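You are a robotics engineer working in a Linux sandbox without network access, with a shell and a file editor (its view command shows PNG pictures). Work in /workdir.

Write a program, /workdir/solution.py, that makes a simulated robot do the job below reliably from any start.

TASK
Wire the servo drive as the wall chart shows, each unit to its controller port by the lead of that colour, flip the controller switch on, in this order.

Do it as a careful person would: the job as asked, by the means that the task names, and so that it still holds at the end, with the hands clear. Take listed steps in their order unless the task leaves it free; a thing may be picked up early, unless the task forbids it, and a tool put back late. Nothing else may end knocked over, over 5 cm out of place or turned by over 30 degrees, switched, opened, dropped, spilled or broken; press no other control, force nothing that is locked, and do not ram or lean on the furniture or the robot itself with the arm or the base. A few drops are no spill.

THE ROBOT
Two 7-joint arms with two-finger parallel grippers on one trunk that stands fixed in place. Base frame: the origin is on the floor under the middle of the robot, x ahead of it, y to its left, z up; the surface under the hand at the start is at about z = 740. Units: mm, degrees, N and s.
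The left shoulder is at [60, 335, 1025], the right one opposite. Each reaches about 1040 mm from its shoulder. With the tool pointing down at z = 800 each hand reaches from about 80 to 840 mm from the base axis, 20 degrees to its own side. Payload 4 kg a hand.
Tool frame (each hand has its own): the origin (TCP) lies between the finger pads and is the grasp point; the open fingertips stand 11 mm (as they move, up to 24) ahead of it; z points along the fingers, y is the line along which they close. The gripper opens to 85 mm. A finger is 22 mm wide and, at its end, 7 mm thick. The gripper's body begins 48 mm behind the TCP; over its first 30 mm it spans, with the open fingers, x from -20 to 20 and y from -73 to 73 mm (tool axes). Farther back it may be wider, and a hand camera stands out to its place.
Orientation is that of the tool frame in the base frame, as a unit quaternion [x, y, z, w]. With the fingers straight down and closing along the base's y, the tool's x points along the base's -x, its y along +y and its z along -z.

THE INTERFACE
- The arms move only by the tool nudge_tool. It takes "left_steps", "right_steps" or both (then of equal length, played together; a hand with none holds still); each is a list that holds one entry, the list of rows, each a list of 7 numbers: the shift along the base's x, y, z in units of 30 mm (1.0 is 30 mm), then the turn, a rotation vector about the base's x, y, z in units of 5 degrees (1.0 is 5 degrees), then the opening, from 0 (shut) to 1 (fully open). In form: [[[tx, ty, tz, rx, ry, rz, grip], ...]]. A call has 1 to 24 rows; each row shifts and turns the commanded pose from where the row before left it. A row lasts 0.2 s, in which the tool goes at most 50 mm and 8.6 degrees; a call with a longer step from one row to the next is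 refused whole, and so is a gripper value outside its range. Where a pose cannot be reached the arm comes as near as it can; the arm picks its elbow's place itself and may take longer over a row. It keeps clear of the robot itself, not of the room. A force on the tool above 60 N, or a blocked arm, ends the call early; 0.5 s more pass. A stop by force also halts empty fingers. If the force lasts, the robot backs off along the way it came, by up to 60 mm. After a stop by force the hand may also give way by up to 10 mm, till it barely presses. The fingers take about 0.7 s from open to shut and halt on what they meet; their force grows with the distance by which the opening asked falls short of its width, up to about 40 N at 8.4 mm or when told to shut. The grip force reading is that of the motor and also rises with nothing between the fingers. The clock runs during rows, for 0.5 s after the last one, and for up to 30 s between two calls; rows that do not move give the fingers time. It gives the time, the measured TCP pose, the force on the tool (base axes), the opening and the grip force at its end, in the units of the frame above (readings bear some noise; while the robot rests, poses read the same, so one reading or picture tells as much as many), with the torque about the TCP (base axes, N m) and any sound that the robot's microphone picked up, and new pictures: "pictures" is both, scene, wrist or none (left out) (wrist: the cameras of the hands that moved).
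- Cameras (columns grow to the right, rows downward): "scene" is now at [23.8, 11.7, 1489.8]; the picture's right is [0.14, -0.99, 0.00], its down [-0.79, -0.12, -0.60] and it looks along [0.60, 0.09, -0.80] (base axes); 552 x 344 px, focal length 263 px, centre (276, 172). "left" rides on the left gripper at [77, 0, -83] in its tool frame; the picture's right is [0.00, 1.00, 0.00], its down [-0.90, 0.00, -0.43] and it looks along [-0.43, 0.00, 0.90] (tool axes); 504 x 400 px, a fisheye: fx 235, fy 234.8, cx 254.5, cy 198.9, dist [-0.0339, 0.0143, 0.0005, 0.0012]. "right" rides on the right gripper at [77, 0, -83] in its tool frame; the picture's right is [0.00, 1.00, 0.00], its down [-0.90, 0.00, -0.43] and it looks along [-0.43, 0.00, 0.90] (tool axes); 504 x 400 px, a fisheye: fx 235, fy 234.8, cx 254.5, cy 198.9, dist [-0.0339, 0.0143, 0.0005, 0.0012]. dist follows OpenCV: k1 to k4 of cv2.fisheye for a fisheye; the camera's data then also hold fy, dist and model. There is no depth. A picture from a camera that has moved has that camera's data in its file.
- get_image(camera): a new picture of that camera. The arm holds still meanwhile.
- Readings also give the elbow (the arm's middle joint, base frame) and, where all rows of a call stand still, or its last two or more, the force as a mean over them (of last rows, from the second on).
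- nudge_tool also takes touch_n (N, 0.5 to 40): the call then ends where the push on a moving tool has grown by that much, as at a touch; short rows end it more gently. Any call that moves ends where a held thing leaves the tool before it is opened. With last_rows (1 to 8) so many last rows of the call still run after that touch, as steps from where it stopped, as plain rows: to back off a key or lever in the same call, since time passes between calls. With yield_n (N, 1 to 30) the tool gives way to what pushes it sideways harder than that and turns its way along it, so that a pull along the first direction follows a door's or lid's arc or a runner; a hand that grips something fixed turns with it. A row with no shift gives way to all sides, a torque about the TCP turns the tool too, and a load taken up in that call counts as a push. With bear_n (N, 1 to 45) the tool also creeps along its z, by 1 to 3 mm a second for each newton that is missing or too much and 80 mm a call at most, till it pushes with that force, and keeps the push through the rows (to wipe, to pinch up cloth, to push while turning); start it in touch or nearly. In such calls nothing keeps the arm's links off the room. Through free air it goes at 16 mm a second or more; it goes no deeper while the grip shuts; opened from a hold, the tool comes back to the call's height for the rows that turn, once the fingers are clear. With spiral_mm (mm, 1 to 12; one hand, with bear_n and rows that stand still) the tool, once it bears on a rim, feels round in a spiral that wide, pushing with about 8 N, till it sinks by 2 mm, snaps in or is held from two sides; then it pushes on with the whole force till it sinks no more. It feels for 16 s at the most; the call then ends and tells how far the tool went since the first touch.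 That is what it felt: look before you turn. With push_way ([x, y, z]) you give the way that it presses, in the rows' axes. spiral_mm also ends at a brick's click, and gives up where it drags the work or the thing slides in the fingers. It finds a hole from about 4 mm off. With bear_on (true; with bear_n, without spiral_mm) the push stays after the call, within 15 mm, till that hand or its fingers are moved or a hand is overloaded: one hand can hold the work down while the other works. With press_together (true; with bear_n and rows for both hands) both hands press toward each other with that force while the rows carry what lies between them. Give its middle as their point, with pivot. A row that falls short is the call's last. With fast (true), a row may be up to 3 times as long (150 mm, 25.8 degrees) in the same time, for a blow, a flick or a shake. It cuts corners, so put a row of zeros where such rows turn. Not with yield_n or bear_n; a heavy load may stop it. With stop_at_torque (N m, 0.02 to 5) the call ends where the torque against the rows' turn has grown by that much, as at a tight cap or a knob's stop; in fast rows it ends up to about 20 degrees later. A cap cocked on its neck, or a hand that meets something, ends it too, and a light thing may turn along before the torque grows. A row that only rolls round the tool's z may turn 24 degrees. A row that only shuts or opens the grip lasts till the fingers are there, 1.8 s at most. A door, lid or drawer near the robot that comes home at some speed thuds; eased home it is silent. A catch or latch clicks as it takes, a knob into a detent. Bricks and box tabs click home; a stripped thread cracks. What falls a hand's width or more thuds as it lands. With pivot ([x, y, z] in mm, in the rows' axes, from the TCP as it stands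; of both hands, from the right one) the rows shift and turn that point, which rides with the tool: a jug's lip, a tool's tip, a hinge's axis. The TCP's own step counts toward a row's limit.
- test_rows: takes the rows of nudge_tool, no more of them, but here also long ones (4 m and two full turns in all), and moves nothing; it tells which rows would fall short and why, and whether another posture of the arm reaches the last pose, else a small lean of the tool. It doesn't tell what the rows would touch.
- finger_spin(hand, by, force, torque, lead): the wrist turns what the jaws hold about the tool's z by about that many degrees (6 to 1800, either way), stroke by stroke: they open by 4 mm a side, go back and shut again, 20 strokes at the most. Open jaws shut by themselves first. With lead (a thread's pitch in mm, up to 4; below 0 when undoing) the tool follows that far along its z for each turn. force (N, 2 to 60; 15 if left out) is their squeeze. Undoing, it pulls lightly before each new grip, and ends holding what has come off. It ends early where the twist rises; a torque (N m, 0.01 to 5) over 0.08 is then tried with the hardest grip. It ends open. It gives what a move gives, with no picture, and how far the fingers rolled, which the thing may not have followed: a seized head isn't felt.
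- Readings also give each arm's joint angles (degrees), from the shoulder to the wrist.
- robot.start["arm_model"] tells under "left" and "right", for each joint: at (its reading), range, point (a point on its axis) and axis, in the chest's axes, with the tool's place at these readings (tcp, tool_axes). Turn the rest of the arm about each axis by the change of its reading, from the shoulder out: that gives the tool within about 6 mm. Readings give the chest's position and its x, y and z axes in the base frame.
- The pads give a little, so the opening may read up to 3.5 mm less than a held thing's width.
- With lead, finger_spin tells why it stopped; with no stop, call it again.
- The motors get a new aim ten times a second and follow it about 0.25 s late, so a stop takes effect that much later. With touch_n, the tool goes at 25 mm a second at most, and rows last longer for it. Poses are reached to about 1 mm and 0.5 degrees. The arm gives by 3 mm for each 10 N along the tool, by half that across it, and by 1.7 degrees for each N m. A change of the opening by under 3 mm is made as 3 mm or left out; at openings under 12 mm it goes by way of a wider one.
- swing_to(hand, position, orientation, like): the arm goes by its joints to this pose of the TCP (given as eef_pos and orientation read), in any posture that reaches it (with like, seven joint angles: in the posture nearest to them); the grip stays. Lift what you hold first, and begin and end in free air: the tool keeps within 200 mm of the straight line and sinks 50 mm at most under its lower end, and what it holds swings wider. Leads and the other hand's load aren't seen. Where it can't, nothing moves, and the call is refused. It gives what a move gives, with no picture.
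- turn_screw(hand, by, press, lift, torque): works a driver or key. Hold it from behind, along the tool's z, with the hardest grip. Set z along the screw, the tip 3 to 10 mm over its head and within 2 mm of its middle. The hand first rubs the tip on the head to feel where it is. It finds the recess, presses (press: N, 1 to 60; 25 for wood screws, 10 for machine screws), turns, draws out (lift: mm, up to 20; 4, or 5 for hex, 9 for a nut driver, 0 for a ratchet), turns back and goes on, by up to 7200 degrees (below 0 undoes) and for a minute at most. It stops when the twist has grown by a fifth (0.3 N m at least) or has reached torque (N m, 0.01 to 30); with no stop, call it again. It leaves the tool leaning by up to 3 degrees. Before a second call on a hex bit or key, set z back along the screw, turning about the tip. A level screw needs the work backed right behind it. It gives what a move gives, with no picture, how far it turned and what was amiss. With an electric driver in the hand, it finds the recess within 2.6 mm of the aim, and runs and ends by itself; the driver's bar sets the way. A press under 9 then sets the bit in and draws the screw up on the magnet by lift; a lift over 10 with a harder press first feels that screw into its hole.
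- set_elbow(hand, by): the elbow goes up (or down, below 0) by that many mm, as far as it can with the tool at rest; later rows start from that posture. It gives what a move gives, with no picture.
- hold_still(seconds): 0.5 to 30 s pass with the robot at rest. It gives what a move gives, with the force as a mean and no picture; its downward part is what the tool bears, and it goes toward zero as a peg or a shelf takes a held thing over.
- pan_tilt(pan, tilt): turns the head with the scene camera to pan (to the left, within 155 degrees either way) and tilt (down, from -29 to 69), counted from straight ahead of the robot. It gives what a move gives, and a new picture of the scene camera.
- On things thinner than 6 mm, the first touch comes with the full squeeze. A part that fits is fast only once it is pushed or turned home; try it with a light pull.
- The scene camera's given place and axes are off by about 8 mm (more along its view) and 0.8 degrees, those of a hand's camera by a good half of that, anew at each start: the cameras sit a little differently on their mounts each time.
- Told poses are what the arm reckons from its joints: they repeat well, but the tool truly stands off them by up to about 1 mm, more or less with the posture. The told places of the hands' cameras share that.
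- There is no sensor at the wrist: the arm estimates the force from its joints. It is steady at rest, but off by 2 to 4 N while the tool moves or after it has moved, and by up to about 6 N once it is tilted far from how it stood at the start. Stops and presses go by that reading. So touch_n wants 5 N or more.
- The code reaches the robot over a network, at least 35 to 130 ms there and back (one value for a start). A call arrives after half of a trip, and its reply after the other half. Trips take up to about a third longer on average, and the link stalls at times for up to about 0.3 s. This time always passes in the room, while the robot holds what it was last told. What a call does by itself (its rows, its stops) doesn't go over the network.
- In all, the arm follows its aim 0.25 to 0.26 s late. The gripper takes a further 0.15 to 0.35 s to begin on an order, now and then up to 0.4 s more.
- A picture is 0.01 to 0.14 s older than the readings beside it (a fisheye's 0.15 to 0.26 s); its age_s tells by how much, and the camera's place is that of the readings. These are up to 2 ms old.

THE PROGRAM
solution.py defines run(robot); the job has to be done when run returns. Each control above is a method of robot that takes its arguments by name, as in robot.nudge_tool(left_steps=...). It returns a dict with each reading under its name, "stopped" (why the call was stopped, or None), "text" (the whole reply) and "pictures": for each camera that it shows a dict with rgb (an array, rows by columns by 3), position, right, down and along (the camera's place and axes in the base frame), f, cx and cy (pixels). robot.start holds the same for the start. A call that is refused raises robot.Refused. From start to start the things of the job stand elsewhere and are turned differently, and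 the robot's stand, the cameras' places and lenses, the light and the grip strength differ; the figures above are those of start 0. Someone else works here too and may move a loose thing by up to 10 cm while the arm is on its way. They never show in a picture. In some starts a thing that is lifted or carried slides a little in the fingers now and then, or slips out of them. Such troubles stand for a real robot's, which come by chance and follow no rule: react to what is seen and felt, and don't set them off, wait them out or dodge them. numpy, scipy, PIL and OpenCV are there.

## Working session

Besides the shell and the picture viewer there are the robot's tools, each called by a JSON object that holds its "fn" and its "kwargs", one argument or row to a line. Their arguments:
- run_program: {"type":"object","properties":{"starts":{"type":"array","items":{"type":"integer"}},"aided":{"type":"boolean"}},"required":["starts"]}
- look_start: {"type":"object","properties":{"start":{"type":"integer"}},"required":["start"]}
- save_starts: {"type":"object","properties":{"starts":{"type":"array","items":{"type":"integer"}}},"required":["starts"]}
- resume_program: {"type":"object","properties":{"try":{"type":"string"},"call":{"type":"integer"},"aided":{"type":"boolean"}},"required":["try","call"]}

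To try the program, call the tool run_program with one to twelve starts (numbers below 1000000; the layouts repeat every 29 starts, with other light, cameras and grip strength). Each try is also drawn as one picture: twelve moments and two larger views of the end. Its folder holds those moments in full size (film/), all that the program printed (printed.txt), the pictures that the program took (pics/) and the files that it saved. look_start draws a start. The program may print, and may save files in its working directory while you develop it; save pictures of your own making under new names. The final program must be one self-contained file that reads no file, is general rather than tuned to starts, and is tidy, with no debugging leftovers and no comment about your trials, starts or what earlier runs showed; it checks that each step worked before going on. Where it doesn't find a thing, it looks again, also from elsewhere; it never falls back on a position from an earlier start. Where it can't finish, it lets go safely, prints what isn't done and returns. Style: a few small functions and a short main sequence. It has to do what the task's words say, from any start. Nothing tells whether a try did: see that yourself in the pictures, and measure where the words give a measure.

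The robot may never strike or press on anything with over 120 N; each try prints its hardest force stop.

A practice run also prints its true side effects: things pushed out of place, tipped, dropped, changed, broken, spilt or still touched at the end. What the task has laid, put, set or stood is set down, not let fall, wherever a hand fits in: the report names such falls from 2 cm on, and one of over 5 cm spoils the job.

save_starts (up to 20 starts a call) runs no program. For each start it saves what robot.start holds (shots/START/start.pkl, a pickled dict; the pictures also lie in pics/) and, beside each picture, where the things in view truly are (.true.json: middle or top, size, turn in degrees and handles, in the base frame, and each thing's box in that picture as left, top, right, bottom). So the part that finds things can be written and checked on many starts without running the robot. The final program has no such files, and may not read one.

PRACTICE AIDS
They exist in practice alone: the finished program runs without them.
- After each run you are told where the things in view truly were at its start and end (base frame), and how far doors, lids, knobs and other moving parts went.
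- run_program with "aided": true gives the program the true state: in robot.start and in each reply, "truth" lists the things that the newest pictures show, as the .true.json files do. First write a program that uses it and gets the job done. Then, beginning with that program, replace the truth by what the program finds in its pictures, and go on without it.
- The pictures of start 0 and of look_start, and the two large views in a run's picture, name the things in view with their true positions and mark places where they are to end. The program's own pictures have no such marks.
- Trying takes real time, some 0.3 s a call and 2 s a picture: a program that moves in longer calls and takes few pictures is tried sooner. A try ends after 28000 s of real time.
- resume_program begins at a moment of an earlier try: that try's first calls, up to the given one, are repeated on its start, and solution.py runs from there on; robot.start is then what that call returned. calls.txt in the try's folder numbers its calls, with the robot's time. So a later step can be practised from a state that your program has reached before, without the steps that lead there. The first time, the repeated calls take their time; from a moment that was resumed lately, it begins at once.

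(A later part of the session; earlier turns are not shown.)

View /workdir/runs/012_start29/film.png

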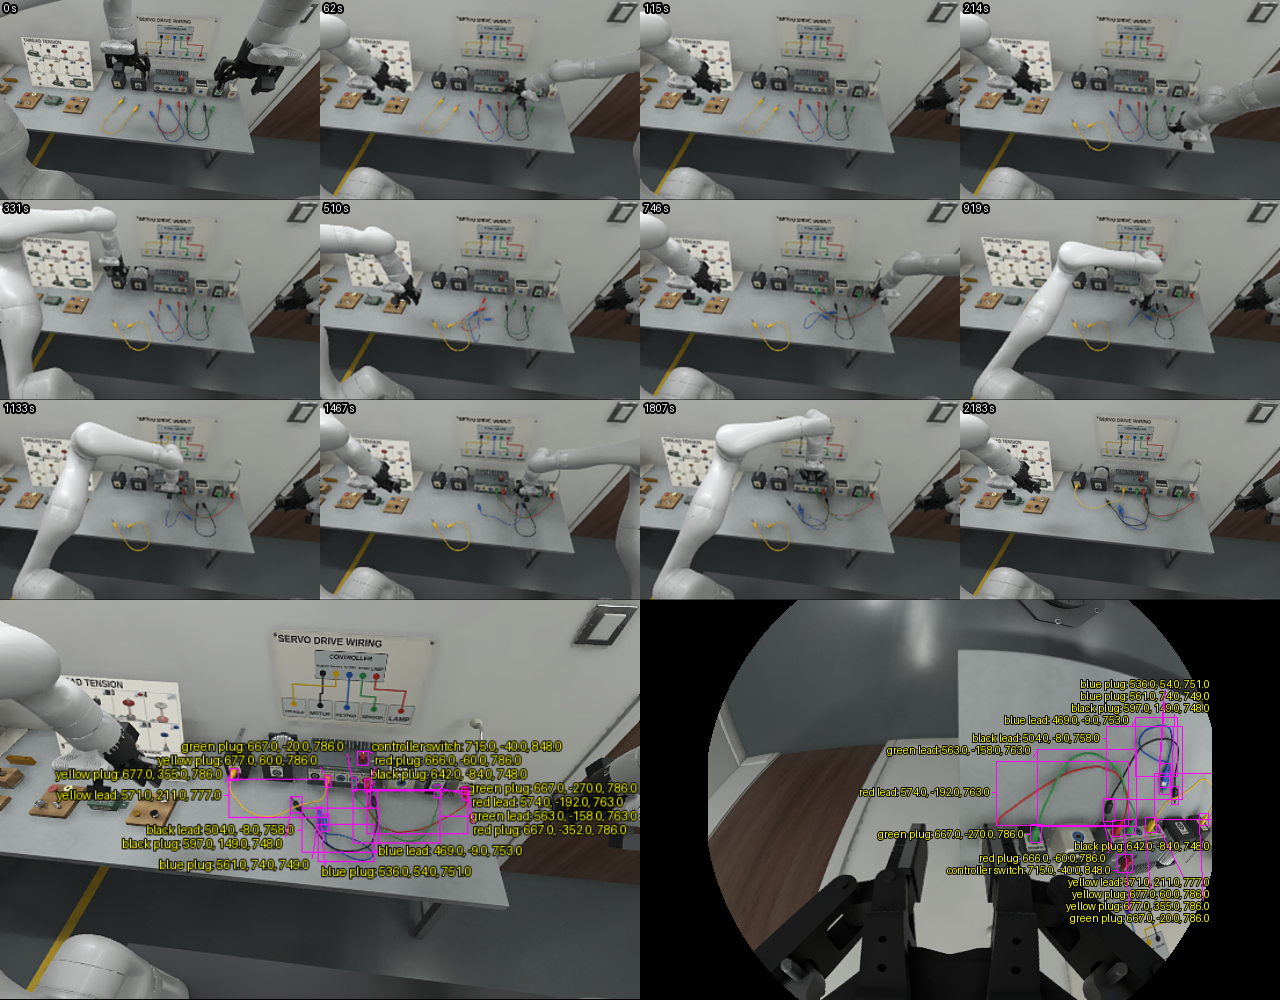

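```bash
cd /workdir && cat build.sh && cat src/p1_view.py src/p2_sockets.py
```

```text
#!/bin/sh
cat src/p1_view.py src/p2_sockets.py src/p3_leads.py src/p4_hand.py src/p5_work.py src/p6_main.py > solution.py
[ "$1" = final ] || cat src/dbg.py $1 >> solution.py
python3 -m py_compile solution.py && wc -l solution.py
"""Wires each unit of the servo drive to its controller port and turns the controller on.

Millimetres and degrees in the base frame. The sockets stand in one row that faces the robot, and
the ring round each has the colour that the wall chart gives to its lead.
"""
from collections import namedtuple

import cv2
import numpy as np
from scipy import ndimage, sparse
from scipy.optimize import least_squares
from scipy.spatial import cKDTree
from scipy.spatial.transform import Rotation

TABLE = 740.0
SOCKET_HEIGHT = 46.0
RING_RADIUS = 14.0
BENCH_DEPTH = 335.0
PIN = {'green': 10.0, 'red': 10.0, 'blue': 13.0, 'black': 30.0, 'yellow': 30.0}
WIDTH = {'green': 15.0, 'red': 15.0, 'blue': 15.0, 'black': 16.0, 'yellow': 16.0}
COLOURS = list(PIN)
X, Y, Z = np.eye(3)


class Trouble(Exception):
    """A step did not work."""


def turn(axes, *angles):
    """Rotation about the named base axes, in the order given."""
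    matrix = np.eye(3)
    for axis, angle in zip(axes, angles):
        matrix = Rotation.from_euler(axis, angle, degrees=True).as_matrix() @ matrix
    return matrix


def grid(xs, ys, zs):
    return np.stack(np.meshgrid(xs, ys, zs, indexing='ij'), -1).squeeze()


def ramp(value, low, high):
    return np.clip((value - low) / (high - low), 0, 1)


def peaks(score, least, spacing):
    """Indices of the local maxima of an array, the highest first."""
    top = np.argwhere((score > least) & (score == ndimage.maximum_filter(score, spacing)))
    return sorted(map(tuple, top), key=lambda at: -score[at])


# ---------------------------------------------------------------- pictures

class View:
    """A picture of a hand's camera. `mount` is that camera's shift and turn from its told place."""

    FIRST_FINGER_ROW = 224

    def __init__(self, picture, mount):
        self.data, self.mount = picture, mount
        self.rgb = picture['rgb'].astype(np.float32)
        self.origin = np.array(picture['position'], float)
        self.axes = Rotation.from_matrix(np.transpose([picture[k] for k in ('right', 'down', 'along')])).as_matrix()
        rows, columns = np.indices(self.rgb.shape[:2])
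        self.usable = (rows < self.FIRST_FINGER_ROW) & (np.hypot(columns - picture['cx'], rows - picture['cy']) < 245)
        self.shares = self.colour_shares()

    def pixels(self, points, mount=None):
        mount, data = self.mount if mount is None else mount, self.data
        local = ((points - self.origin) @ self.axes - mount[:3]) @ Rotation.from_rotvec(np.radians(mount[3:])).as_matrix()
        radius = np.hypot(local[..., 0], local[..., 1]) + 1e-9
        angle = np.arctan2(radius, local[..., 2])
        scale = angle * np.polyval([*data['dist'][::-1], 1], angle ** 2) / radius
        return local[..., :2] * scale[..., None] * [data['f'], data['fy']] + [data['cx'], data['cy']]

    def sample(self, image, points):
        """The image's values where the points appear; NaN where they are out of sight."""
        at = self.pixels(points).reshape(-1, points.shape[-2], 2).astype(np.float32)
        image = np.where(self.usable.reshape(self.usable.shape + (1,) * (image.ndim - 2)), image, np.nan)
        planes = [cv2.remap(np.ascontiguousarray(plane, np.float32), at, None, cv2.INTER_LINEAR, borderValue=np.nan)
                  for plane in np.moveaxis(np.atleast_3d(image), -1, 0)]
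        return np.stack(planes, -1).reshape(points.shape[:-1] + image.shape[2:])

    def colour_shares(self):
        """For each pixel, how far it has the colour of each lead, from 0 to 1."""
        rgb = cv2.GaussianBlur(self.rgb, (0, 0), 0.5)
        plain = rgb[self.usable]
        plain = plain[plain.sum(1) > np.percentile(plain.sum(1), 50)]
        white = np.median(plain, 0)
        red, green, blue = np.moveaxis(rgb / white, -1, 0)
        light = np.maximum(np.maximum(red, green), blue)
        tints = {'green': (green - np.maximum(red, blue)) / 0.43,
                 'red': (red - green - 1.5 * abs(green - blue)) / 0.6,
                 'blue': (blue - np.maximum(red, green)) / 0.42,
                 'yellow': (green - blue - 0.5 * abs(red - 1.25 * green)) / 0.55}
        shares = {name: ramp(tint / np.maximum(light, 0.3), 0.2, 0.8) for name, tint in tints.items()}
        round_about = cv2.morphologyEx(np.minimum((rgb / white).min(2), 1.1), cv2.MORPH_CLOSE, np.ones((45, 45)))
        dark = ramp(light / np.maximum(round_about, 0.1), 0.76, 0.54) * ramp(round_about, 0.5, 0.65)
        shares['black'] = dark * (1 - ramp(sum(shares.values()), 0, 0.5))
        return np.dstack([shares[name] for name in COLOURS]).astype(np.float32)


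# ---------------------------------------------------------------- sockets

def rings_seen(view, face, step):
    """Centres and scores of the socket rings that a view shows on the upright plane x = face."""
    span = np.arange(-18, 18.1, step)
    radius = np.hypot(*np.meshgrid(span, span))
    pattern = np.select([radius < 2.5, radius < 9, radius < RING_RADIUS], [0, 0.45, 0], 1).astype(np.float32)
    counted = ((radius < 2.5) | ((radius > 6.5) & (radius < 17.5))).astype(np.float32)
    plane = grid(face, view.origin[1] + np.arange(-420, 420, step), TABLE + SOCKET_HEIGHT + np.arange(-26, 26.1, step))
    image = view.sample(view.rgb.min(2), plane)
    score = cv2.matchTemplate(np.nan_to_num(image), pattern, cv2.TM_CCOEFF_NORMED, mask=counted)
    half = len(span) // 2
    hidden = ndimage.maximum_filter(np.isnan(image), len(span))[half:-half, half:-half]
    score[hidden | ~(score < 1)] = 0
    return [(plane[i + half, j + half], score[i, j]) for i, j in peaks(score, 0.7, len(span) // 2)]


def find_face(views):
    """The x of the plane on which the views show the rings best."""
    def fit(face):
        return sum((score - 0.7) * ramp(abs(centre[2] - TABLE - SOCKET_HEIGHT), 9, 0)
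                   for view in views for centre, score in rings_seen(view, face, 2))
    return max(np.arange(500.0, 780, 6), key=fit)


def ring_sighting(view, centre):
    """Fits a circle to a ring's rim. Gives its colour, centre and pixel, or None if it is not round."""
    angles = np.linspace(0, 2 * np.pi, 48, endpoint=False)
    spokes = np.stack([0 * angles, np.cos(angles), np.sin(angles)], -1)
    radii = np.arange(11, 17.6, 0.1)
    for _ in range(3):
        at = view.pixels(centre + spokes[:, None] * radii[:, None])
        profile = ndimage.map_coordinates(view.rgb.min(2), [at[..., 1], at[..., 0]])
        rim = radii[ndimage.gaussian_filter1d(profile, 4, order=1, mode='nearest').argmax(1)]
        fit = least_squares(lambda q: spokes[:, 1:] @ q[:2] + q[2] - rim, [0, 0, RING_RADIUS], loss='cauchy', f_scale=0.3)
        centre = centre + [0, *fit.x[:2]]
    shares = view.sample(view.shares, centre + spokes * 11.5).mean(0)
    shares[COLOURS.index('black')] = 0.2
    if np.std(fit.fun) < 0.6 and np.isfinite(shares).all():
        return COLOURS[shares.argmax()], centre, view.pixels(centre)


def sightings(views, face):
    found = [(view, ring_sighting(view, centre)) for view in views for centre, _ in rings_seen(view, face, 1)]
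    return [(view, *ring) for view, ring in found if ring]


def pair_sockets(seen):
    """Per colour the two places with the most sightings, the right one first: an array 5 x 2 x 3."""
    sockets = []
    for name in COLOURS:
        centres, pair = np.array([centre for _, colour, centre, _ in seen if colour == name]), []
        while len(centres) and len(pair) < 2:
            together = abs(centres[:, 1] - centres[:, 1:2]) < 25
            group = together[together.sum(1).argmax()]
            pair.append(np.median(centres[group], 0))
            centres = centres[~group]
        if len(pair) < 2:
            return None
        sockets.append(sorted(pair, key=lambda centre: centre[1]))
    return np.array(sockets)


def adjust(seen, sockets, mount):
    """Bundle adjustment: the sockets and the camera's mount that explain one hand's sightings best."""
    matched = []
    for view, colour, centre, pixel in seen:
        off = abs(sockets[COLOURS.index(colour), :, 1] - centre[1])
        if off.min() < 20:
            matched.append((view, COLOURS.index(colour), off.argmin(), pixel))

    def row(q):
        return np.stack(np.broadcast_arrays(q[6], q[8:].reshape(-1, 2), q[7]), -1)

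    def misfit(q):
        places = row(q)
        return np.concatenate([(view.pixels(places[i, j], q[:6]) - pixel) / 0.3 for view, i, j, pixel in matched]
                              + [q[:3] / 3, q[3:6] / 0.4, (places - sockets).ravel() / 30])
    start = np.r_[mount, sockets[..., 0].mean(), sockets[..., 2].mean(), sockets[..., 1].ravel()]
    best = least_squares(misfit, start, loss='soft_l1').x
    return row(best), best[:6]
```

```bash
cd /workdir && cat src/p3_leads.py src/p4_hand.py
```

```text
# ---------------------------------------------------------------- leads

class Plug(namedtuple('Plug', 'colour centre yaw pitch')):
    """The middle of a plug's body and the way its pin points; pitch is upward."""

    @property
    def axes(self):
        return turn('yz', -self.pitch, self.yaw)


def agreed(views, points):
    """Per colour, how surely there is a lead at the points: all near views have to show it there."""
    shares = np.array([view.sample(view.shares, points) for view in views])
    distance = np.array([np.linalg.norm(points - view.origin, axis=-1) for view in views])
    distance[np.isnan(shares[..., 0])] = np.inf
    second = np.sort(distance, 0)[1]
    shares[distance > 1.25 * second] = 1
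    return np.where(np.isfinite(second)[..., None], np.fmin.reduce(shares, 0), 0)


class Scan:
    """What some views show of the leads over a part of the bench."""

    STEP = 2.0

    def __init__(self, views, low, high):
        self.views = views
        self.heights = TABLE + np.r_[-18, -10, -4, 2:52:4]
        self.points = grid(*(np.arange(a, b, self.STEP) for a, b in zip(low[:2], high[:2])), self.heights)
        self.shares = np.stack([agreed(views, self.points[:, :, k]) for k in range(len(self.heights))], 2)
        self.plan = self.shares.max(2)
        self.places = self.points[:, :, 0, :2].reshape(-1, 2)

    def lumps(self, colour):
        """Places where a lead is as thick as a plug, the likeliest first."""
        thick = ndimage.gaussian_filter(self.shares[:, :, 3:, COLOURS.index(colour)], (2, 2, 1))
        return [self.points[i, j, k + 3] for i, j, k in peaks(thick, 0.5, (17, 17, 40))]

    def trace(self, colour, start, ends):
        """The cord's way from a place to the nearest of some others, with its heights."""
        own = self.plan[..., COLOURS.index(colour)]
        toll = 1 / (0.02 + ndimage.gaussian_filter(own, 0.7) + 0.15 * self.plan.max(2)).ravel()
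        links = cKDTree(self.places).query_pairs(1.5 * self.STEP, output_type='ndarray').T
        lengths = np.linalg.norm(self.places[links[0]] - self.places[links[1]], axis=1)
        graph = sparse.csr_matrix((lengths * toll[links].mean(0), tuple(links)), shape=(len(toll),) * 2)
        first, *last = cKDTree(self.places).query(np.vstack([start, ends])[:, :2])[1]
        cost, before = sparse.csgraph.dijkstra(graph, False, first, return_predecessors=True)
        cells = [min(last, key=cost.__getitem__)]
        while cells[-1] != first:
            cells.append(before[cells[-1]])
        column = self.shares[..., COLOURS.index(colour)].reshape(len(toll), -1)[cells] ** 4 + 1e-9
        heights = column @ self.heights / column.sum(1)
        way = np.c_[self.places[cells], ndimage.median_filter(heights, 9, mode='nearest')]
        return ndimage.gaussian_filter1d(way[::-1], 2, axis=0, mode='nearest')

    def room(self, colour, points):
        """How far points are, seen from above, from the leads of other colours (60 at most)."""
        others = np.delete(self.plan, COLOURS.index(colour), 2).max(2).ravel() > 0.5
        return np.minimum(cKDTree(self.places[others]).query(points[..., :2])[0], 60)

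    def plugs(self, colour):
        """The plugs of a colour, loose or not, the clearest first."""
        fits = []
        for lump in self.lumps(colour)[:5]:
            circle = lump + 62 * np.array([turn('z', angle) @ X for angle in range(0, 360, 2)])
            way = self.trace(colour, lump, circle)
            ahead = lump - way[min(11, len(way) - 1)]
            near = sorted((view for view in self.views if np.isfinite(view.sample(view.shares, lump + 20 * np.array([X, -X, Y, -Y]))).all()),
                          key=lambda view: np.linalg.norm(view.origin - lump))[:3]
            if len(near) > 1:
                fits.append(fit_plug(near, Plug(colour, lump, np.degrees(np.arctan2(ahead[1], ahead[0])), 0)))
        found = []
        for plug, match in sorted(fits, key=lambda fit: -fit[1]):
            if match > 0.6 and all(np.linalg.norm(plug.centre - other.centre) > 14 for other in found):
                found.append(plug)
        return found


def plug_parts(colour):
    """Corner points of a plug's body and of the sleeve behind it."""
    half, round_ = WIDTH[colour] / 2, np.linspace(0, 2 * np.pi, 8, endpoint=False)
    outline = [(a * u, b * v) for a, b in ((half, half - 3), (half - 3, half)) for u in (-1, 1) for v in (-1, 1)]
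    body = [(x, y * k, z * k) for x, k in ((-15, 0.6), (-11.5, 1), (15, 1)) for y, z in outline]
    sleeve = [(x, r * np.cos(a), r * np.sin(a)) for x, r in ((-27, 3), (-14, 4.2)) for a in round_]
    return np.array(body), np.array(sleeve)


def inside(corners, pixels):
    """How far pixels lie inside the convex hull of some corners, from 0 to 1 across its edge."""
    hull = corners[cv2.convexHull(corners.astype(np.float32), returnPoints=False)[:, 0]]
    normals = (np.roll(hull, -1, 0) - hull) @ [[0, 1], [-1, 0]]
    normals /= np.linalg.norm(normals, axis=1, keepdims=True)
    return ramp((pixels @ normals.T - (hull * normals).sum(1)).min(1), -1.2, 1.2)


def fit_plug(views, guess):
    """Fits a plug's outline to some views. Gives the plug and how well it matches."""
    parts, patches = plug_parts(guess.colour), []
    for view in views:
        middle, *rim = view.pixels(guess.centre + 26 * np.array([0 * X, X, Y, -X, -Y]))
        offsets = np.moveaxis(np.indices(view.usable.shape)[::-1], 0, -1) - middle
        rows, columns = np.nonzero(view.usable & (np.linalg.norm(offsets, axis=-1) < np.linalg.norm(rim - middle, axis=1).max()))
        shares = view.shares[rows, columns]
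        own = shares[:, COLOURS.index(guess.colour)]
        patches.append((np.c_[columns, rows], own, 1 - np.clip(shares.sum(1) - own, 0, 0.9)))
    own, weight = (np.concatenate([patch[k] for patch in patches]) for k in (1, 2))

    def cover(q):
        axes = turn('yz', -q[4], q[3])
        return np.concatenate([np.maximum(*(inside(view.pixels(q[:3] + part @ axes.T), patch[0]) for part in parts))
                               for view, patch in zip(views, patches)])
    best = least_squares(lambda q: np.r_[(cover(q) - own) * weight, q[4] / 8], [*guess.centre, guess.yaw, guess.pitch],
                         x_scale=[1, 1, 1, 4, 4], max_nfev=25, xtol=1e-4, ftol=1e-4).x
    covered = cover(best)
    match = np.average(own, weights=covered * weight + 1e-9) - np.average(own, weights=1.001 - covered)
    return Plug(guess.colour, best[:3], (best[3] + 180) % 360 - 180, best[4]), match


# ---------------------------------------------------------------- arms

def tool(yaw=0, lean=15):
    """The tool's axes: fingers down, their tips ahead by `lean`, the camera behind them."""
    return turn('yz', -lean, yaw) @ np.diag([-1.0, 1, -1])


class Hand:
    """One arm. A pose is a pair of a place and the tool's axes."""

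    def __init__(self, robot, name):
        self.robot, self.name, self.side = robot, name, 1 if name == 'left' else -1
        self.reply, self.opening, self.heard = robot.start, 85.0, ''
        self.mount, self.sockets = np.zeros(6), None
        self.home = (np.array([420.0, self.side * 420, TABLE + 280]), tool())

    place = property(lambda self: np.array(self.reply[self.name + '_eef_pos']))
    axes = property(lambda self: Rotation.from_quat(self.reply[self.name + '_orientation']).as_matrix())
    force = property(lambda self: np.array(self.reply[self.name + '_wrist_force']))
    gap = property(lambda self: self.reply[self.name + '_finger_gap'])

    def row(self, shift=(0, 0, 0), rotation=(0, 0, 0)):
        return np.r_[np.divide(shift, 30), np.divide(rotation, 5), self.opening / 85].tolist()

    def rows(self, poses, step, swing):
        rows, (place, axes) = [], (self.place, self.axes)
        for next_place, next_axes in poses:
            shift, rotation = next_place - place, Rotation.from_matrix(next_axes @ axes.T).as_rotvec(degrees=True)
            count = int(max(np.linalg.norm(shift) / step, np.linalg.norm(rotation) / swing)) + 1
            rows += [self.row(shift / count, rotation / count)] * count
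            place, axes = next_place, next_axes
        return rows

    def play(self, rows, **options):
        """Runs rows; tells whether they ran to their end."""
        for first in range(0, len(rows), 24):
            self.reply = self.robot.nudge_tool(**{self.name + '_steps': [rows[first:first + 24]]}, **options)
            self.heard += ''.join(line for line in self.reply['text'].splitlines() if line.startswith('heard'))
            if self.reply['stopped']:
                return False
        return True

    def move(self, *poses, step=45, rest=2, **options):
        """Goes through poses; tells whether the hand got to the last one."""
        ran = self.play(self.rows(poses, step, 8) + [self.row()] * rest, **options)
        return ran and np.linalg.norm(self.place - poses[-1][0]) < 8

    def shift(self, by, step=25, rest=2, **options):
        return self.move((self.place + by, self.axes), step=step, rest=rest, **options)

    def grip(self, opening):
        if opening != self.opening:
            self.opening = opening
            self.play([self.row()] * 3)

    def reaches(self, *poses):
        rows = self.rows(poses, np.inf, np.inf)
        return 'every row' in self.robot.test_rows(**{self.name + '_steps': [rows]})['text']

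    def look(self):
        return View(self.robot.get_image(camera=self.name)['pictures'][self.name], self.mount)

    def look_from(self, poses):
        """Pictures from those of the poses that the arm gets to."""
        return [self.look() for pose in poses if self.reaches(pose) and self.move(pose)]

    def rise(self):
        """Lifts the hand clear of leads and units."""
        if self.place[2] < TABLE + 105:
            self.shift(Z * (TABLE + 115 - self.place[2]), rest=0)

    def park(self):
        if np.linalg.norm(self.place - self.home[0]) > 30:
            self.rise()
            self.move(self.home, rest=0)

    def unfold(self):
        """Takes the posture with the wrist bent backward, in which the hand can turn both ways."""
        for lean in (50, 35, 65):
            self.move((np.array([500.0, self.side * 330, TABLE + 280]), tool(0, lean)))
            try:
                self.reply = self.robot.swing_to(hand=self.name, position=self.home[0].tolist(),
                                                 orientation=Rotation.from_matrix(self.home[1]).as_quat().tolist(),
                                                 like=[-40, 25, -40, 105, -150, -45, -20])
                return
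            except self.robot.Refused:
                continue


class Bench:
    """The two hands, and what they have seen of the bench."""

    def __init__(self, robot):
        self.hands = [Hand(robot, 'left'), Hand(robot, 'right')]
        self.sockets = None
        self.filled = {colour: [False, False] for colour in COLOURS}
        self.last_seen = {}

    face = property(lambda self: self.sockets[0, 0, 0])

    def use(self, hand):
        for other in self.hands:
            if other is not hand:
                other.park()
        hand.rise()
        return hand

    def nearest(self, y):
        """The hands, first the one on the side of y."""
        return self.hands if y > 0 else self.hands[::-1]

    def find_sockets(self):
        """Finds the row of sockets, then lets each hand measure it and its own camera."""
        far = {hand: [] for hand in self.hands}
        for x in (440, 390, 490):
            for hand in self.hands:
                far[hand] += self.use(hand).look_from([(np.array([x, hand.side * y, TABLE + 260]), tool(0, 25)) for y in (300, 100)])
            views = sum(far.values(), [])
            self.sockets = pair_sockets(sightings(views, find_face(views)))
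            if self.sockets is not None:
                break
        else:
            raise Trouble('the ten sockets were not found')
        rough = self.sockets
        for hand in self.hands[::-1]:
            row = sorted(rough.reshape(-1, 3), key=lambda socket: -hand.side * socket[1])
            turns = [((row[0] + row[1]) / 2, turn('xz', roll, yaw)) for roll, yaw in ((0, 35), (30, 0), (0, -35), (-30, 0))]
            turns += [(row[3], turn('xz', roll * hand.side, yaw * hand.side)) for roll, yaw in ((0, 20), (-30, 0), (15, -35))]
            poses = [(socket + about @ [-80, 0, 65], about @ tool()) for socket, about in turns]
            views = far[hand] + self.use(hand).look_from(poses)
            hand.sockets = rough
            for _ in range(2):
                hand.sockets, hand.mount[:] = adjust(sightings(views, hand.sockets[0, 0, 0]), hand.sockets, hand.mount)
        left, right = (hand.sockets for hand in self.hands)
        self.sockets = np.where(left[..., 1:2] > 0, left, right)

    def survey(self, y_from=-np.inf, y_to=np.inf):
        """Scans the bench between two values of y from above."""
        right_end, left_end = self.sockets[..., 1].min() - 75, self.sockets[..., 1].max() + 145
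        y_from, y_to = max(y_from, right_end), min(y_to, left_end)
        ys = np.linspace(y_from + 30, y_to - 30, max(int((y_to - y_from) / 80), 5))
        places = [np.array([self.face - (243 if k % 2 else 73), y, TABLE + 177]) for k, y in enumerate(ys)]
        views = []
        for hand in sorted(self.hands, key=lambda hand: abs(hand.place[1])):
            own = sorted((place for place in places if self.nearest(place[1])[0] is hand), key=lambda place: abs(place[1]))
            if own:
                self.use(hand).grip(30)
                views += hand.look_from([(place, tool(0, 0)) for place in own])
        return Scan(views, (self.face - 440, y_from), (self.face - 2, y_to))

    def inspect(self, hand, point):
        """Scans the surroundings of a point from near by."""
        self.use(hand).grip(30)
        poses = [(point + [0, 65 * hand.side, 105], tool()), (point + [0, -65 * hand.side, 105], tool()), (point + [45, 0, 110], tool(0, 0))]
        poses = [(np.array([min(x, self.face - 45), y, max(z, TABLE + 110)]), axes) for (x, y, z), axes in poses]
        views = hand.look_from(poses)
        if len(views) < 3:
            views += hand.look_from([(place + [-25, 110 * hand.side, 20], axes) for place, axes in poses[1:]])
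        if len(views) < 2:
            raise Trouble('no near view could be had')
        return Scan(views, point - 90, np.minimum(point + 90, [self.face - 2, np.inf, np.inf]))

    def in_socket(self, plug):
        off = self.sockets[COLOURS.index(plug.colour)] - plug.centre
        return bool(((off[:, 0] < 26) & (np.hypot(off[:, 1], off[:, 2]) < 14)).any())

    def lead_in(self, scan, colour):
        """The loose plugs of a lead and the way of its cord from the first of them, or None."""
        anchors = self.sockets[COLOURS.index(colour)][self.filled[colour]] - 45 * X
        plugs = [plug for plug in scan.plugs(colour) if not self.in_socket(plug)][:2 - len(anchors)]
        if len(plugs) + len(anchors) < 2:
            return None
        plugs.sort(key=lambda plug: plug.centre[1])
        way = scan.trace(colour, plugs[0].centre, anchors if len(anchors) else plugs[1].centre)
        self.last_seen[colour] = way[:, 1].min(), way[:, 1].max()
        return Lead(colour, plugs, way, scan)

    def find_lead(self, colour):
        """Looks for a lead where it last was, then all over the bench."""
        low, high = self.last_seen.get(colour, (-np.inf, np.inf))
        lead = self.lead_in(self.survey(low - 110, high + 110), colour) or self.lead_in(self.survey(), colour)
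        if lead is None:
            raise Trouble(f'the {colour} lead was not found')
        return lead
```

```bash
cd /workdir && cat src/p5_work.py src/p6_main.py src/dbg.py
```

```text
# ---------------------------------------------------------------- handling

Lead = namedtuple('Lead', 'colour plugs way scan')
GRASP = np.array([-7.0, 0, 20])


class Blocked(Trouble):
    """A plug cannot be taken as it lies."""


def clear_of_units(bench, pose):
    """Whether the gripper and its camera stay in front of the units, or above them."""
    corners = np.vstack([grid([-11, 11], [-23, 23], 24).reshape(-1, 3), grid([-22, 22], [-60, 60], -48).reshape(-1, 3),
                         grid([-62, 98], [-15, 15], -82).reshape(-1, 3)]) @ pose[1].T + pose[0]
    return bool(((corners[:, 0] < bench.face - 4) | (corners[:, 2] > TABLE + 125)).all())


def obstacles(scan, colour, pose, opening, own_radius):
    """How much of the room that the fingers pass on their way down is taken by leads."""
    reach = opening / 2 + 8
    body = grid(np.arange(-12, 12.1, 3), np.linspace(-reach, reach, 19), [23, 20]).reshape(-1, 3)
    points = (body @ pose[1].T + pose[0])[None] + Z * np.arange(0, 60, 3.0)[:, None, None]
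    shares = agreed(scan.views, points)
    shares[:, abs(body[:, 1]) < own_radius, COLOURS.index(colour)] = 0
    return int((shares.max(2) > 0.6).any(0).sum())


def descend_and_grip(hand, pose, opening):
    """Comes down on a pose from above and shuts the fingers."""
    place, axes = pose
    hand.grip(opening)
    if not (hand.move((place + 90 * Z, axes), (place + 45 * Z, axes)) and hand.move(pose, step=5, touch_n=9)):
        if np.linalg.norm(hand.place - place) > 2.5:
            raise Blocked('the fingers met something on their way down')
    hand.grip(0)


def set_down(hand, pose):
    """Lowers what the hand holds to a pose, or till it rests on something, and lets go."""
    hand.move((pose[0] + 35 * Z, pose[1]), step=20, rest=0)
    hand.move(pose, step=5, touch_n=8)
    hand.grip(26)
    hand.rise()


def free_place(bench, scan, colour, near):
    """A place close to `near` where a plug can lie flat with room for the fingers."""
    places = grid(np.arange(-60, 61, 10.0), np.arange(-60, 61, 10.0), 0).reshape(-1, 3) + [*near[:2], TABLE + WIDTH[colour] / 2]
    places[:, 0] = places[:, 0].clip(bench.face - 270, bench.face - 70 - PIN[colour])
    room = scan.room(colour, places[:, None] + X * np.arange(-30, 20 + PIN[colour], 10)[:, None]).min(1)
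    return places[(np.minimum(room, 35) - 0.1 * np.linalg.norm(places - near, axis=1)).argmax()]


def plug_grasp(bench, scan, plug):
    """The pose and opening with which the fingers meet nothing but the plug, and the TCP's offset from it."""
    if abs(plug.pitch) < 3.5 and plug.centre[2] < TABLE + 11:
        plug = plug._replace(centre=np.r_[plug.centre[:2], TABLE + WIDTH[plug.colour] / 2], pitch=0)
    choices = []
    for offset, opening in [(GRASP + [along, 0, up], opening) for up in (0, 3.5) for along in (0, -4) for opening in (30, 23)]:
        pose = (plug.centre + plug.axes @ offset, plug.axes @ tool())
        if clear_of_units(bench, pose):
            choices.append((max(obstacles(scan, plug.colour, pose, opening, 13), 3), pose, opening, offset))
    if not choices or min(choice[0] for choice in choices) > 14:
        raise Blocked(f'the {plug.colour} plug has no room round it')
    return min(choices, key=lambda choice: choice[0])[1:]


def feel_for_hole(hand, seated, pin):
    """Touches the socket at one spot after another. Yields each time that the pin has gone in."""
    spots = grid(0, np.arange(-2, 3) * 2.5, np.arange(-3, 4) * 2.5).reshape(-1, 3)
    for spot in sorted(spots, key=lambda spot: np.hypot(1.4 * spot[1], spot[2]))[:17]:
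        front = (seated + spot - (pin + 6) * X, tool())
        hand.move(front, step=10)
        hand.move(front, rest=1)
        hand.shift((pin + 12) * X, step=2, touch_n=10)
        if hand.place[0] - (seated[0] - pin) > 2.5:
            yield
        hand.shift(X * (front[0][0] - 4 - hand.place[0]), step=8, rest=1)


def push_home(hand):
    """Pushes straight on until the plug snaps in, then takes the push off. Tells whether it snapped."""
    for _ in range(14):
        if 'snap' in hand.heard or hand.force[0] < -46:
            break
        hand.shift(4 * X, step=2)
    for _ in range(3):
        if hand.force[0] < -5:
            hand.shift(0.5 * hand.force[0] * X, step=6)
    return 'snap' in hand.heard


def plug_in(bench, seen, end):
    """Takes a plug from the bench and seats it in one of its two sockets."""
    colour, pin = seen.colour, PIN[seen.colour]

    def route(hand, pose, offset):
        seated = hand.sockets[COLOURS.index(colour), end] - 15 * X + offset
        return [(pose[0] + 90 * Z, pose[1]), pose, (pose[0] + 70 * Z, pose[1]),
                (seated + [-pin - 20, 0, 45], tool()), (seated - (pin + 8) * X, tool()), (seated, tool())]
    rough = (seen.centre + seen.axes @ GRASP, seen.axes @ tool())
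    hands = bench.nearest(seen.centre[1] + bench.sockets[COLOURS.index(colour), end, 1])
    hand = next((hand for hand in hands if bench.use(hand).reaches(*route(hand, rough, GRASP))), None)
    if hand is None:
        raise Blocked(f'no hand reaches both the {colour} plug and its socket')
    scan = bench.inspect(hand, seen.centre)
    plug = next((plug for plug in scan.plugs(colour) if np.linalg.norm(plug.centre - seen.centre) < 25), None)
    if plug is None:
        raise Trouble(f'the {colour} plug is no longer where it was')
    pose, opening, offset = plug_grasp(bench, scan, plug)
    *_, lifted, over, front, seated = route(hand, pose, offset)
    descend_and_grip(hand, pose, opening)
    if abs(hand.gap - WIDTH[colour]) > 2:
        hand.grip(opening)
        raise Blocked(f'the fingers did not close on the {colour} plug alone')
    hand.heard = ''
    if hand.move(lifted, over, front, step=10, touch_n=14):
        for _ in feel_for_hole(hand, seated[0], pin):
            if push_home(hand):
                hand.grip(26)
                hand.shift([-6, 0, 60])
                bench.filled[colour][end] = True
                return
    if hand.gap > 5:
        hand.shift([-15, 0, 25])
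        set_down(hand, (free_place(bench, scan, colour, plug.centre) + offset, tool()))
    raise Trouble(f'the {colour} plug did not go in')


def run_along(way):
    return np.r_[0, np.cumsum(np.linalg.norm(np.diff(way[:, :2], axis=0), axis=1))]


def cord_grasp(bench, lead, index):
    """Looks closely at the cord near a point of its way. Gives a hand, its pose, its opening and the point's run."""
    run = run_along(lead.way)
    hand = bench.nearest(lead.way[index, 1])[0]
    scan = bench.inspect(hand, lead.way[index])
    ends = np.searchsorted(run, run[index] + np.array([-55, 55])).clip(0, len(run) - 1)
    way = scan.trace(lead.colour, *lead.way[ends])
    choices = []
    for k in range(8, len(way) - 8, 3):
        along = way[k + 5] - way[k - 5]
        place = np.r_[way[k, :2], max(way[k, 2] - 7, TABLE + 0.5 if way[k, 0] > bench.face - BENCH_DEPTH - 25 else 0) + 24]
        yaw = (np.degrees(np.arctan2(along[1], along[0])) + 90) % 180 - 90
        pose = (place, tool(yaw, 0))
        if clear_of_units(bench, pose) and agreed(scan.views, way[None, k - 5:k + 5])[..., COLOURS.index(lead.colour)].mean() > 0.3:
            choices += [(obstacles(scan, lead.colour, pose, opening, 8) + 0.1 * abs(k - len(way) / 2), pose, opening) for opening in (20, 13)]
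    if not choices or min(choice[0] for choice in choices) > 12:
        raise Trouble(f'the {lead.colour} cord has no room round it')
    return hand, *min(choices, key=lambda choice: choice[0])[1:]


def relay(bench, lead, target):
    """Lifts a lead by its cord and lays it down with its loose plugs at `target`, pointing at the sockets."""
    run = run_along(lead.way)
    wanted = run[-1] / 2 if len(lead.plugs) == 2 else 90
    merit = np.minimum(lead.scan.room(lead.colour, lead.way), 18) - 0.08 * abs(run - wanted) - 99 * (np.minimum(run, run[-1] - run) < 50)
    index = merit.argmax()
    _, (place, axes), opening = cord_grasp(bench, lead, index)
    origin = np.mean([plug.centre for plug in lead.plugs], 0)
    ahead = origin - lead.way[np.searchsorted(run, wanted).clip(0, len(run) - 1)]
    swing = turn('z', -np.degrees(np.arctan2(ahead[1], ahead[0])))
    height = (max(run[index], run[-1] - run[index]) if len(lead.plugs) == 2 else run[index]) + PIN[lead.colour] + 50
    inward = (origin - place) * [0.6, 0.6, 0]
    arc = [place + inward * (1 - np.cos(a)) + Z * height * np.sin(a) for a in np.radians([15, 40, 65, 90])]
    for hand, axes in [(hand, turn('z', half) @ axes) for hand in bench.nearest(place[1] + target[1]) for half in (0, 180)]:
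        start = [(place + 90 * Z, turn('z', 0) @ axes), (place, axes)]
        up = [(point, axes) for point in arc]
        down = [(target + swing @ (point - origin), swing @ axes) for point in [*arc[::-1], place]]
        down[-1][0][2] = TABLE + 30
        if bench.use(hand).reaches(*start, *up, *down):
            break
    else:
        raise Trouble(f'no hand can carry the {lead.colour} lead')
    descend_and_grip(hand, (place, axes), opening)
    hand.move(*up, step=20, rest=0)
    hand.move(down[0], step=20, rest=8)
    hand.move(*down[1:-1], step=15, rest=0)
    set_down(hand, down[-1])
    bench.last_seen[lead.colour] = target[1] - 70, target[1] + 70


# ---------------------------------------------------------------- the job

def waiting_limit(bench, colour):
    """The y to the left of which a lead has to wait, so that no lead wired before it comes to lie over it."""
    return bench.sockets[:COLOURS.index(colour), :, 1].max(initial=-np.inf) + 25


def waiting_place(bench, lead, others):
    """Where to lay a lead: left of its limit, its plugs clear of others, and off the leads wired before it."""
    left_end = bench.sockets[..., 1].max() + 65
    right_end = max(waiting_limit(bench, lead.colour) + 70, bench.sockets[..., 1].min() + 40)
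    places = grid(bench.face - np.arange(70, 150, 10.0) - PIN[lead.colour], np.arange(right_end, left_end, 10), TABLE + 8).reshape(-1, 3)
    plugs = places[:, None] + grid([-15, 15], [-55, 55], 0).reshape(-1, 3)
    cost = 0.06 * abs(places[:, 1] - bench.sockets[COLOURS.index(lead.colour), :, 1].mean())
    cost -= 0.4 * np.minimum(lead.scan.room(lead.colour, plugs).min(1), 30)
    for other in others:
        for plug in other.plugs:
            cost -= np.minimum(np.linalg.norm(plugs - plug.centre, axis=2).min(1), 50)
        if COLOURS.index(other.colour) < COLOURS.index(lead.colour) and not must_move(bench, other, []):
            cost += 25 * ramp(other.way[:, 1].max() - (places[:, 1] - 70), -15, 5)
    return places[cost.argmin()]


def must_move(bench, lead, later):
    """Whether a lead would be covered by one wired before it, or may be caught under one wired after it."""
    covered = (lead.way[:, 0] > bench.face - 220) & (lead.way[:, 1] < waiting_limit(bench, lead.colour))
    return covered.any() or any(cKDTree(other.way[:, :2]).query(lead.way[:, :2])[0].min() < 5 for other in later)


def sort_leads(bench):
    """Lays the leads out so that each lies on top, and uncovered, when its turn comes."""
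    leads = None
    for k in range(len(COLOURS) - 1, 0, -1):
        later = COLOURS[k + 1:]
        for _ in range(3):
            if leads is None:
                scan = bench.survey()
                leads = {colour: lead for colour in COLOURS if (lead := bench.lead_in(scan, colour))}
            lead = leads.pop(COLOURS[k], None)
            others = list(leads.values())
            if lead is not None and not must_move(bench, lead, [other for other in others if other.colour in later]):
                leads[lead.colour] = lead
                break
            leads = None
            try:
                if lead is not None:
                    relay(bench, lead, waiting_place(bench, lead, others))
                    later = []
            except Trouble as trouble:
                print(trouble)


def next_plug(bench, lead):
    """Which loose plug goes into which socket now, so that the lead neither crosses itself nor is dragged far."""
    if len(lead.plugs) == 1:
        return lead.plugs[0], bench.filled[lead.colour].index(False)
    sockets = bench.sockets[COLOURS.index(lead.colour)]
    right, left = (plug.centre for plug in lead.plugs)
    costs = [np.linalg.norm(sockets[0] - left) + 500 * (sockets[0, 1] > left[1] - 45),
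             np.linalg.norm(sockets[1] - right) + 500 * (sockets[1, 1] < right[1] + 45)]
    end = int(np.argmin(costs))
    return lead.plugs[end], end


def wire(bench, colour):
    for _ in range(8):
        if all(bench.filled[colour]):
            return
        try:
            lead = bench.find_lead(colour)
            try:
                plug_in(bench, *next_plug(bench, lead))
            except Blocked as trouble:
                print(trouble)
                relay(bench, lead, waiting_place(bench, lead, []) if len(lead.plugs) == 2
                      else free_place(bench, lead.scan, colour, lead.plugs[0].centre))
        except Trouble as trouble:
            print(trouble)


def run(robot):
    bench = Bench(robot)
    for hand in bench.hands:
        hand.unfold()
    bench.find_sockets()
    sort_leads(bench)
    for colour in COLOURS:
        wire(bench, colour)
    for hand in bench.hands:
        hand.park()


# ================================================================ debug shim
import time as _time, functools as _ft, builtins as _bi
np.set_printoptions(precision=1, suppress=True, linewidth=220)
_LOG = open('log.txt', 'w'); _S = {'n': 0, 't': 0, 'depth': 0, 'truth': None}
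def _log(*a): _bi.print('%4d %6.1f' % (_S['n'], _S['t']), ' ' * _S['depth'], *a, file=_LOG, flush=True)
def print(*a): _log('PRINT', *a); _bi.print('%.0f' % _S['t'], *a)
def _fmt(v):
    if isinstance(v, Plug): return f'{v.colour}{v.centre} yaw {v.yaw:.0f} pitch {v.pitch:.1f}'
    if isinstance(v, Lead): return f'Lead({[_fmt(p) for p in v.plugs]} len {run_along(v.way)[-1]:.0f})'
    if isinstance(v, Hand): return v.name
    if isinstance(v, (Bench, Scan, View)): return ''
    if isinstance(v, np.ndarray): return str(v.ravel()) if v.size != 9 else 'yaw%.0f' % np.degrees(np.arctan2(-v[0, 1], v[1, 1]))
    if isinstance(v, (list, tuple)): return '(' + ' '.join(filter(None, map(_fmt, v))) + ')'
    return '%.1f' % v if isinstance(v, float) else str(v)
def _wrap(owner, name, pre=True, args=True):
    f = getattr(owner, name) if owner else globals()[name]
    @_ft.wraps(f)
    def g(*a, **k):
        A = _fmt(a) if args else ''
        if pre: _log('>', name, A)
        _S['depth'] += 1
        try: r = f(*a, **k)
        except Trouble as e:
            _S['depth'] -= 1; _log('!', name, e); raise
        _S['depth'] -= 1
        if r is not None and not isinstance(r, Scan): _log('<', name, '' if pre else A, _fmt(r))
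        return r
    setattr(owner, name, g) if owner else globals().__setitem__(name, g)
class _Robot:
    def __init__(s, r): s.r, s.start, s.Refused = r, r.start, r.Refused
    def __getattr__(s, name):
        def call(**k):
            _S['n'] += 1
            o = getattr(s.r, name)(**k); _S['t'] = o.get('t', _S['t']); _S['truth'] = o.get('truth', _S['truth'])
            if name == 'nudge_tool':
                h = 'left' if 'left_steps' in k else 'right'
                extra = [l[:140] for l in o['text'].split('\n') if l and not l.startswith(('t:', 'left_', 'right_', 'chest', 'head', 'left joints', 'right joints'))]
                R = Rotation.from_quat(o[h + '_orientation']).as_matrix()
                _log('.', h[0], o[h + '_eef_pos'], 'lean %.1f' % np.degrees(np.arcsin(-R[2, 0])), 'F', o[h + '_wrist_force'], 'gap', o[h + '_finger_gap'], *extra)
            if name == 'test_rows' and 'every row' not in o['text']: _log('. test', o['text'][:150].replace('\n', ' '))
            return o
        return call
_fs = Bench.find_sockets
def _find_sockets(s):
    _fs(s)
    for h in s.hands: _log('MOUNT', h.name, h.mount.round(3).tolist(), 'SOCKETS', h.sockets[0, 0, [0, 2]], h.sockets[..., 1].ravel())
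Bench.find_sockets = _find_sockets
for _n in ('relay', 'plug_in', 'set_down', 'descend_and_grip', 'push_home', 'switch_on', 'feel_for_hole'):
    if _n in globals(): _wrap(None, _n)
for _n in ('plug_grasp', 'cord_grasp', 'find_knob', 'is_seated', 'held_shift'):
    if _n in globals(): _wrap(None, _n, pre=False)
_wrap(Bench, 'survey'); _wrap(Bench, 'inspect'); _wrap(Bench, 'lead_in', pre=False)
_run = run
def run(robot):
    try: _run(_Robot(robot))
    except Exception:
        import traceback; _log(traceback.format_exc()); raise
```

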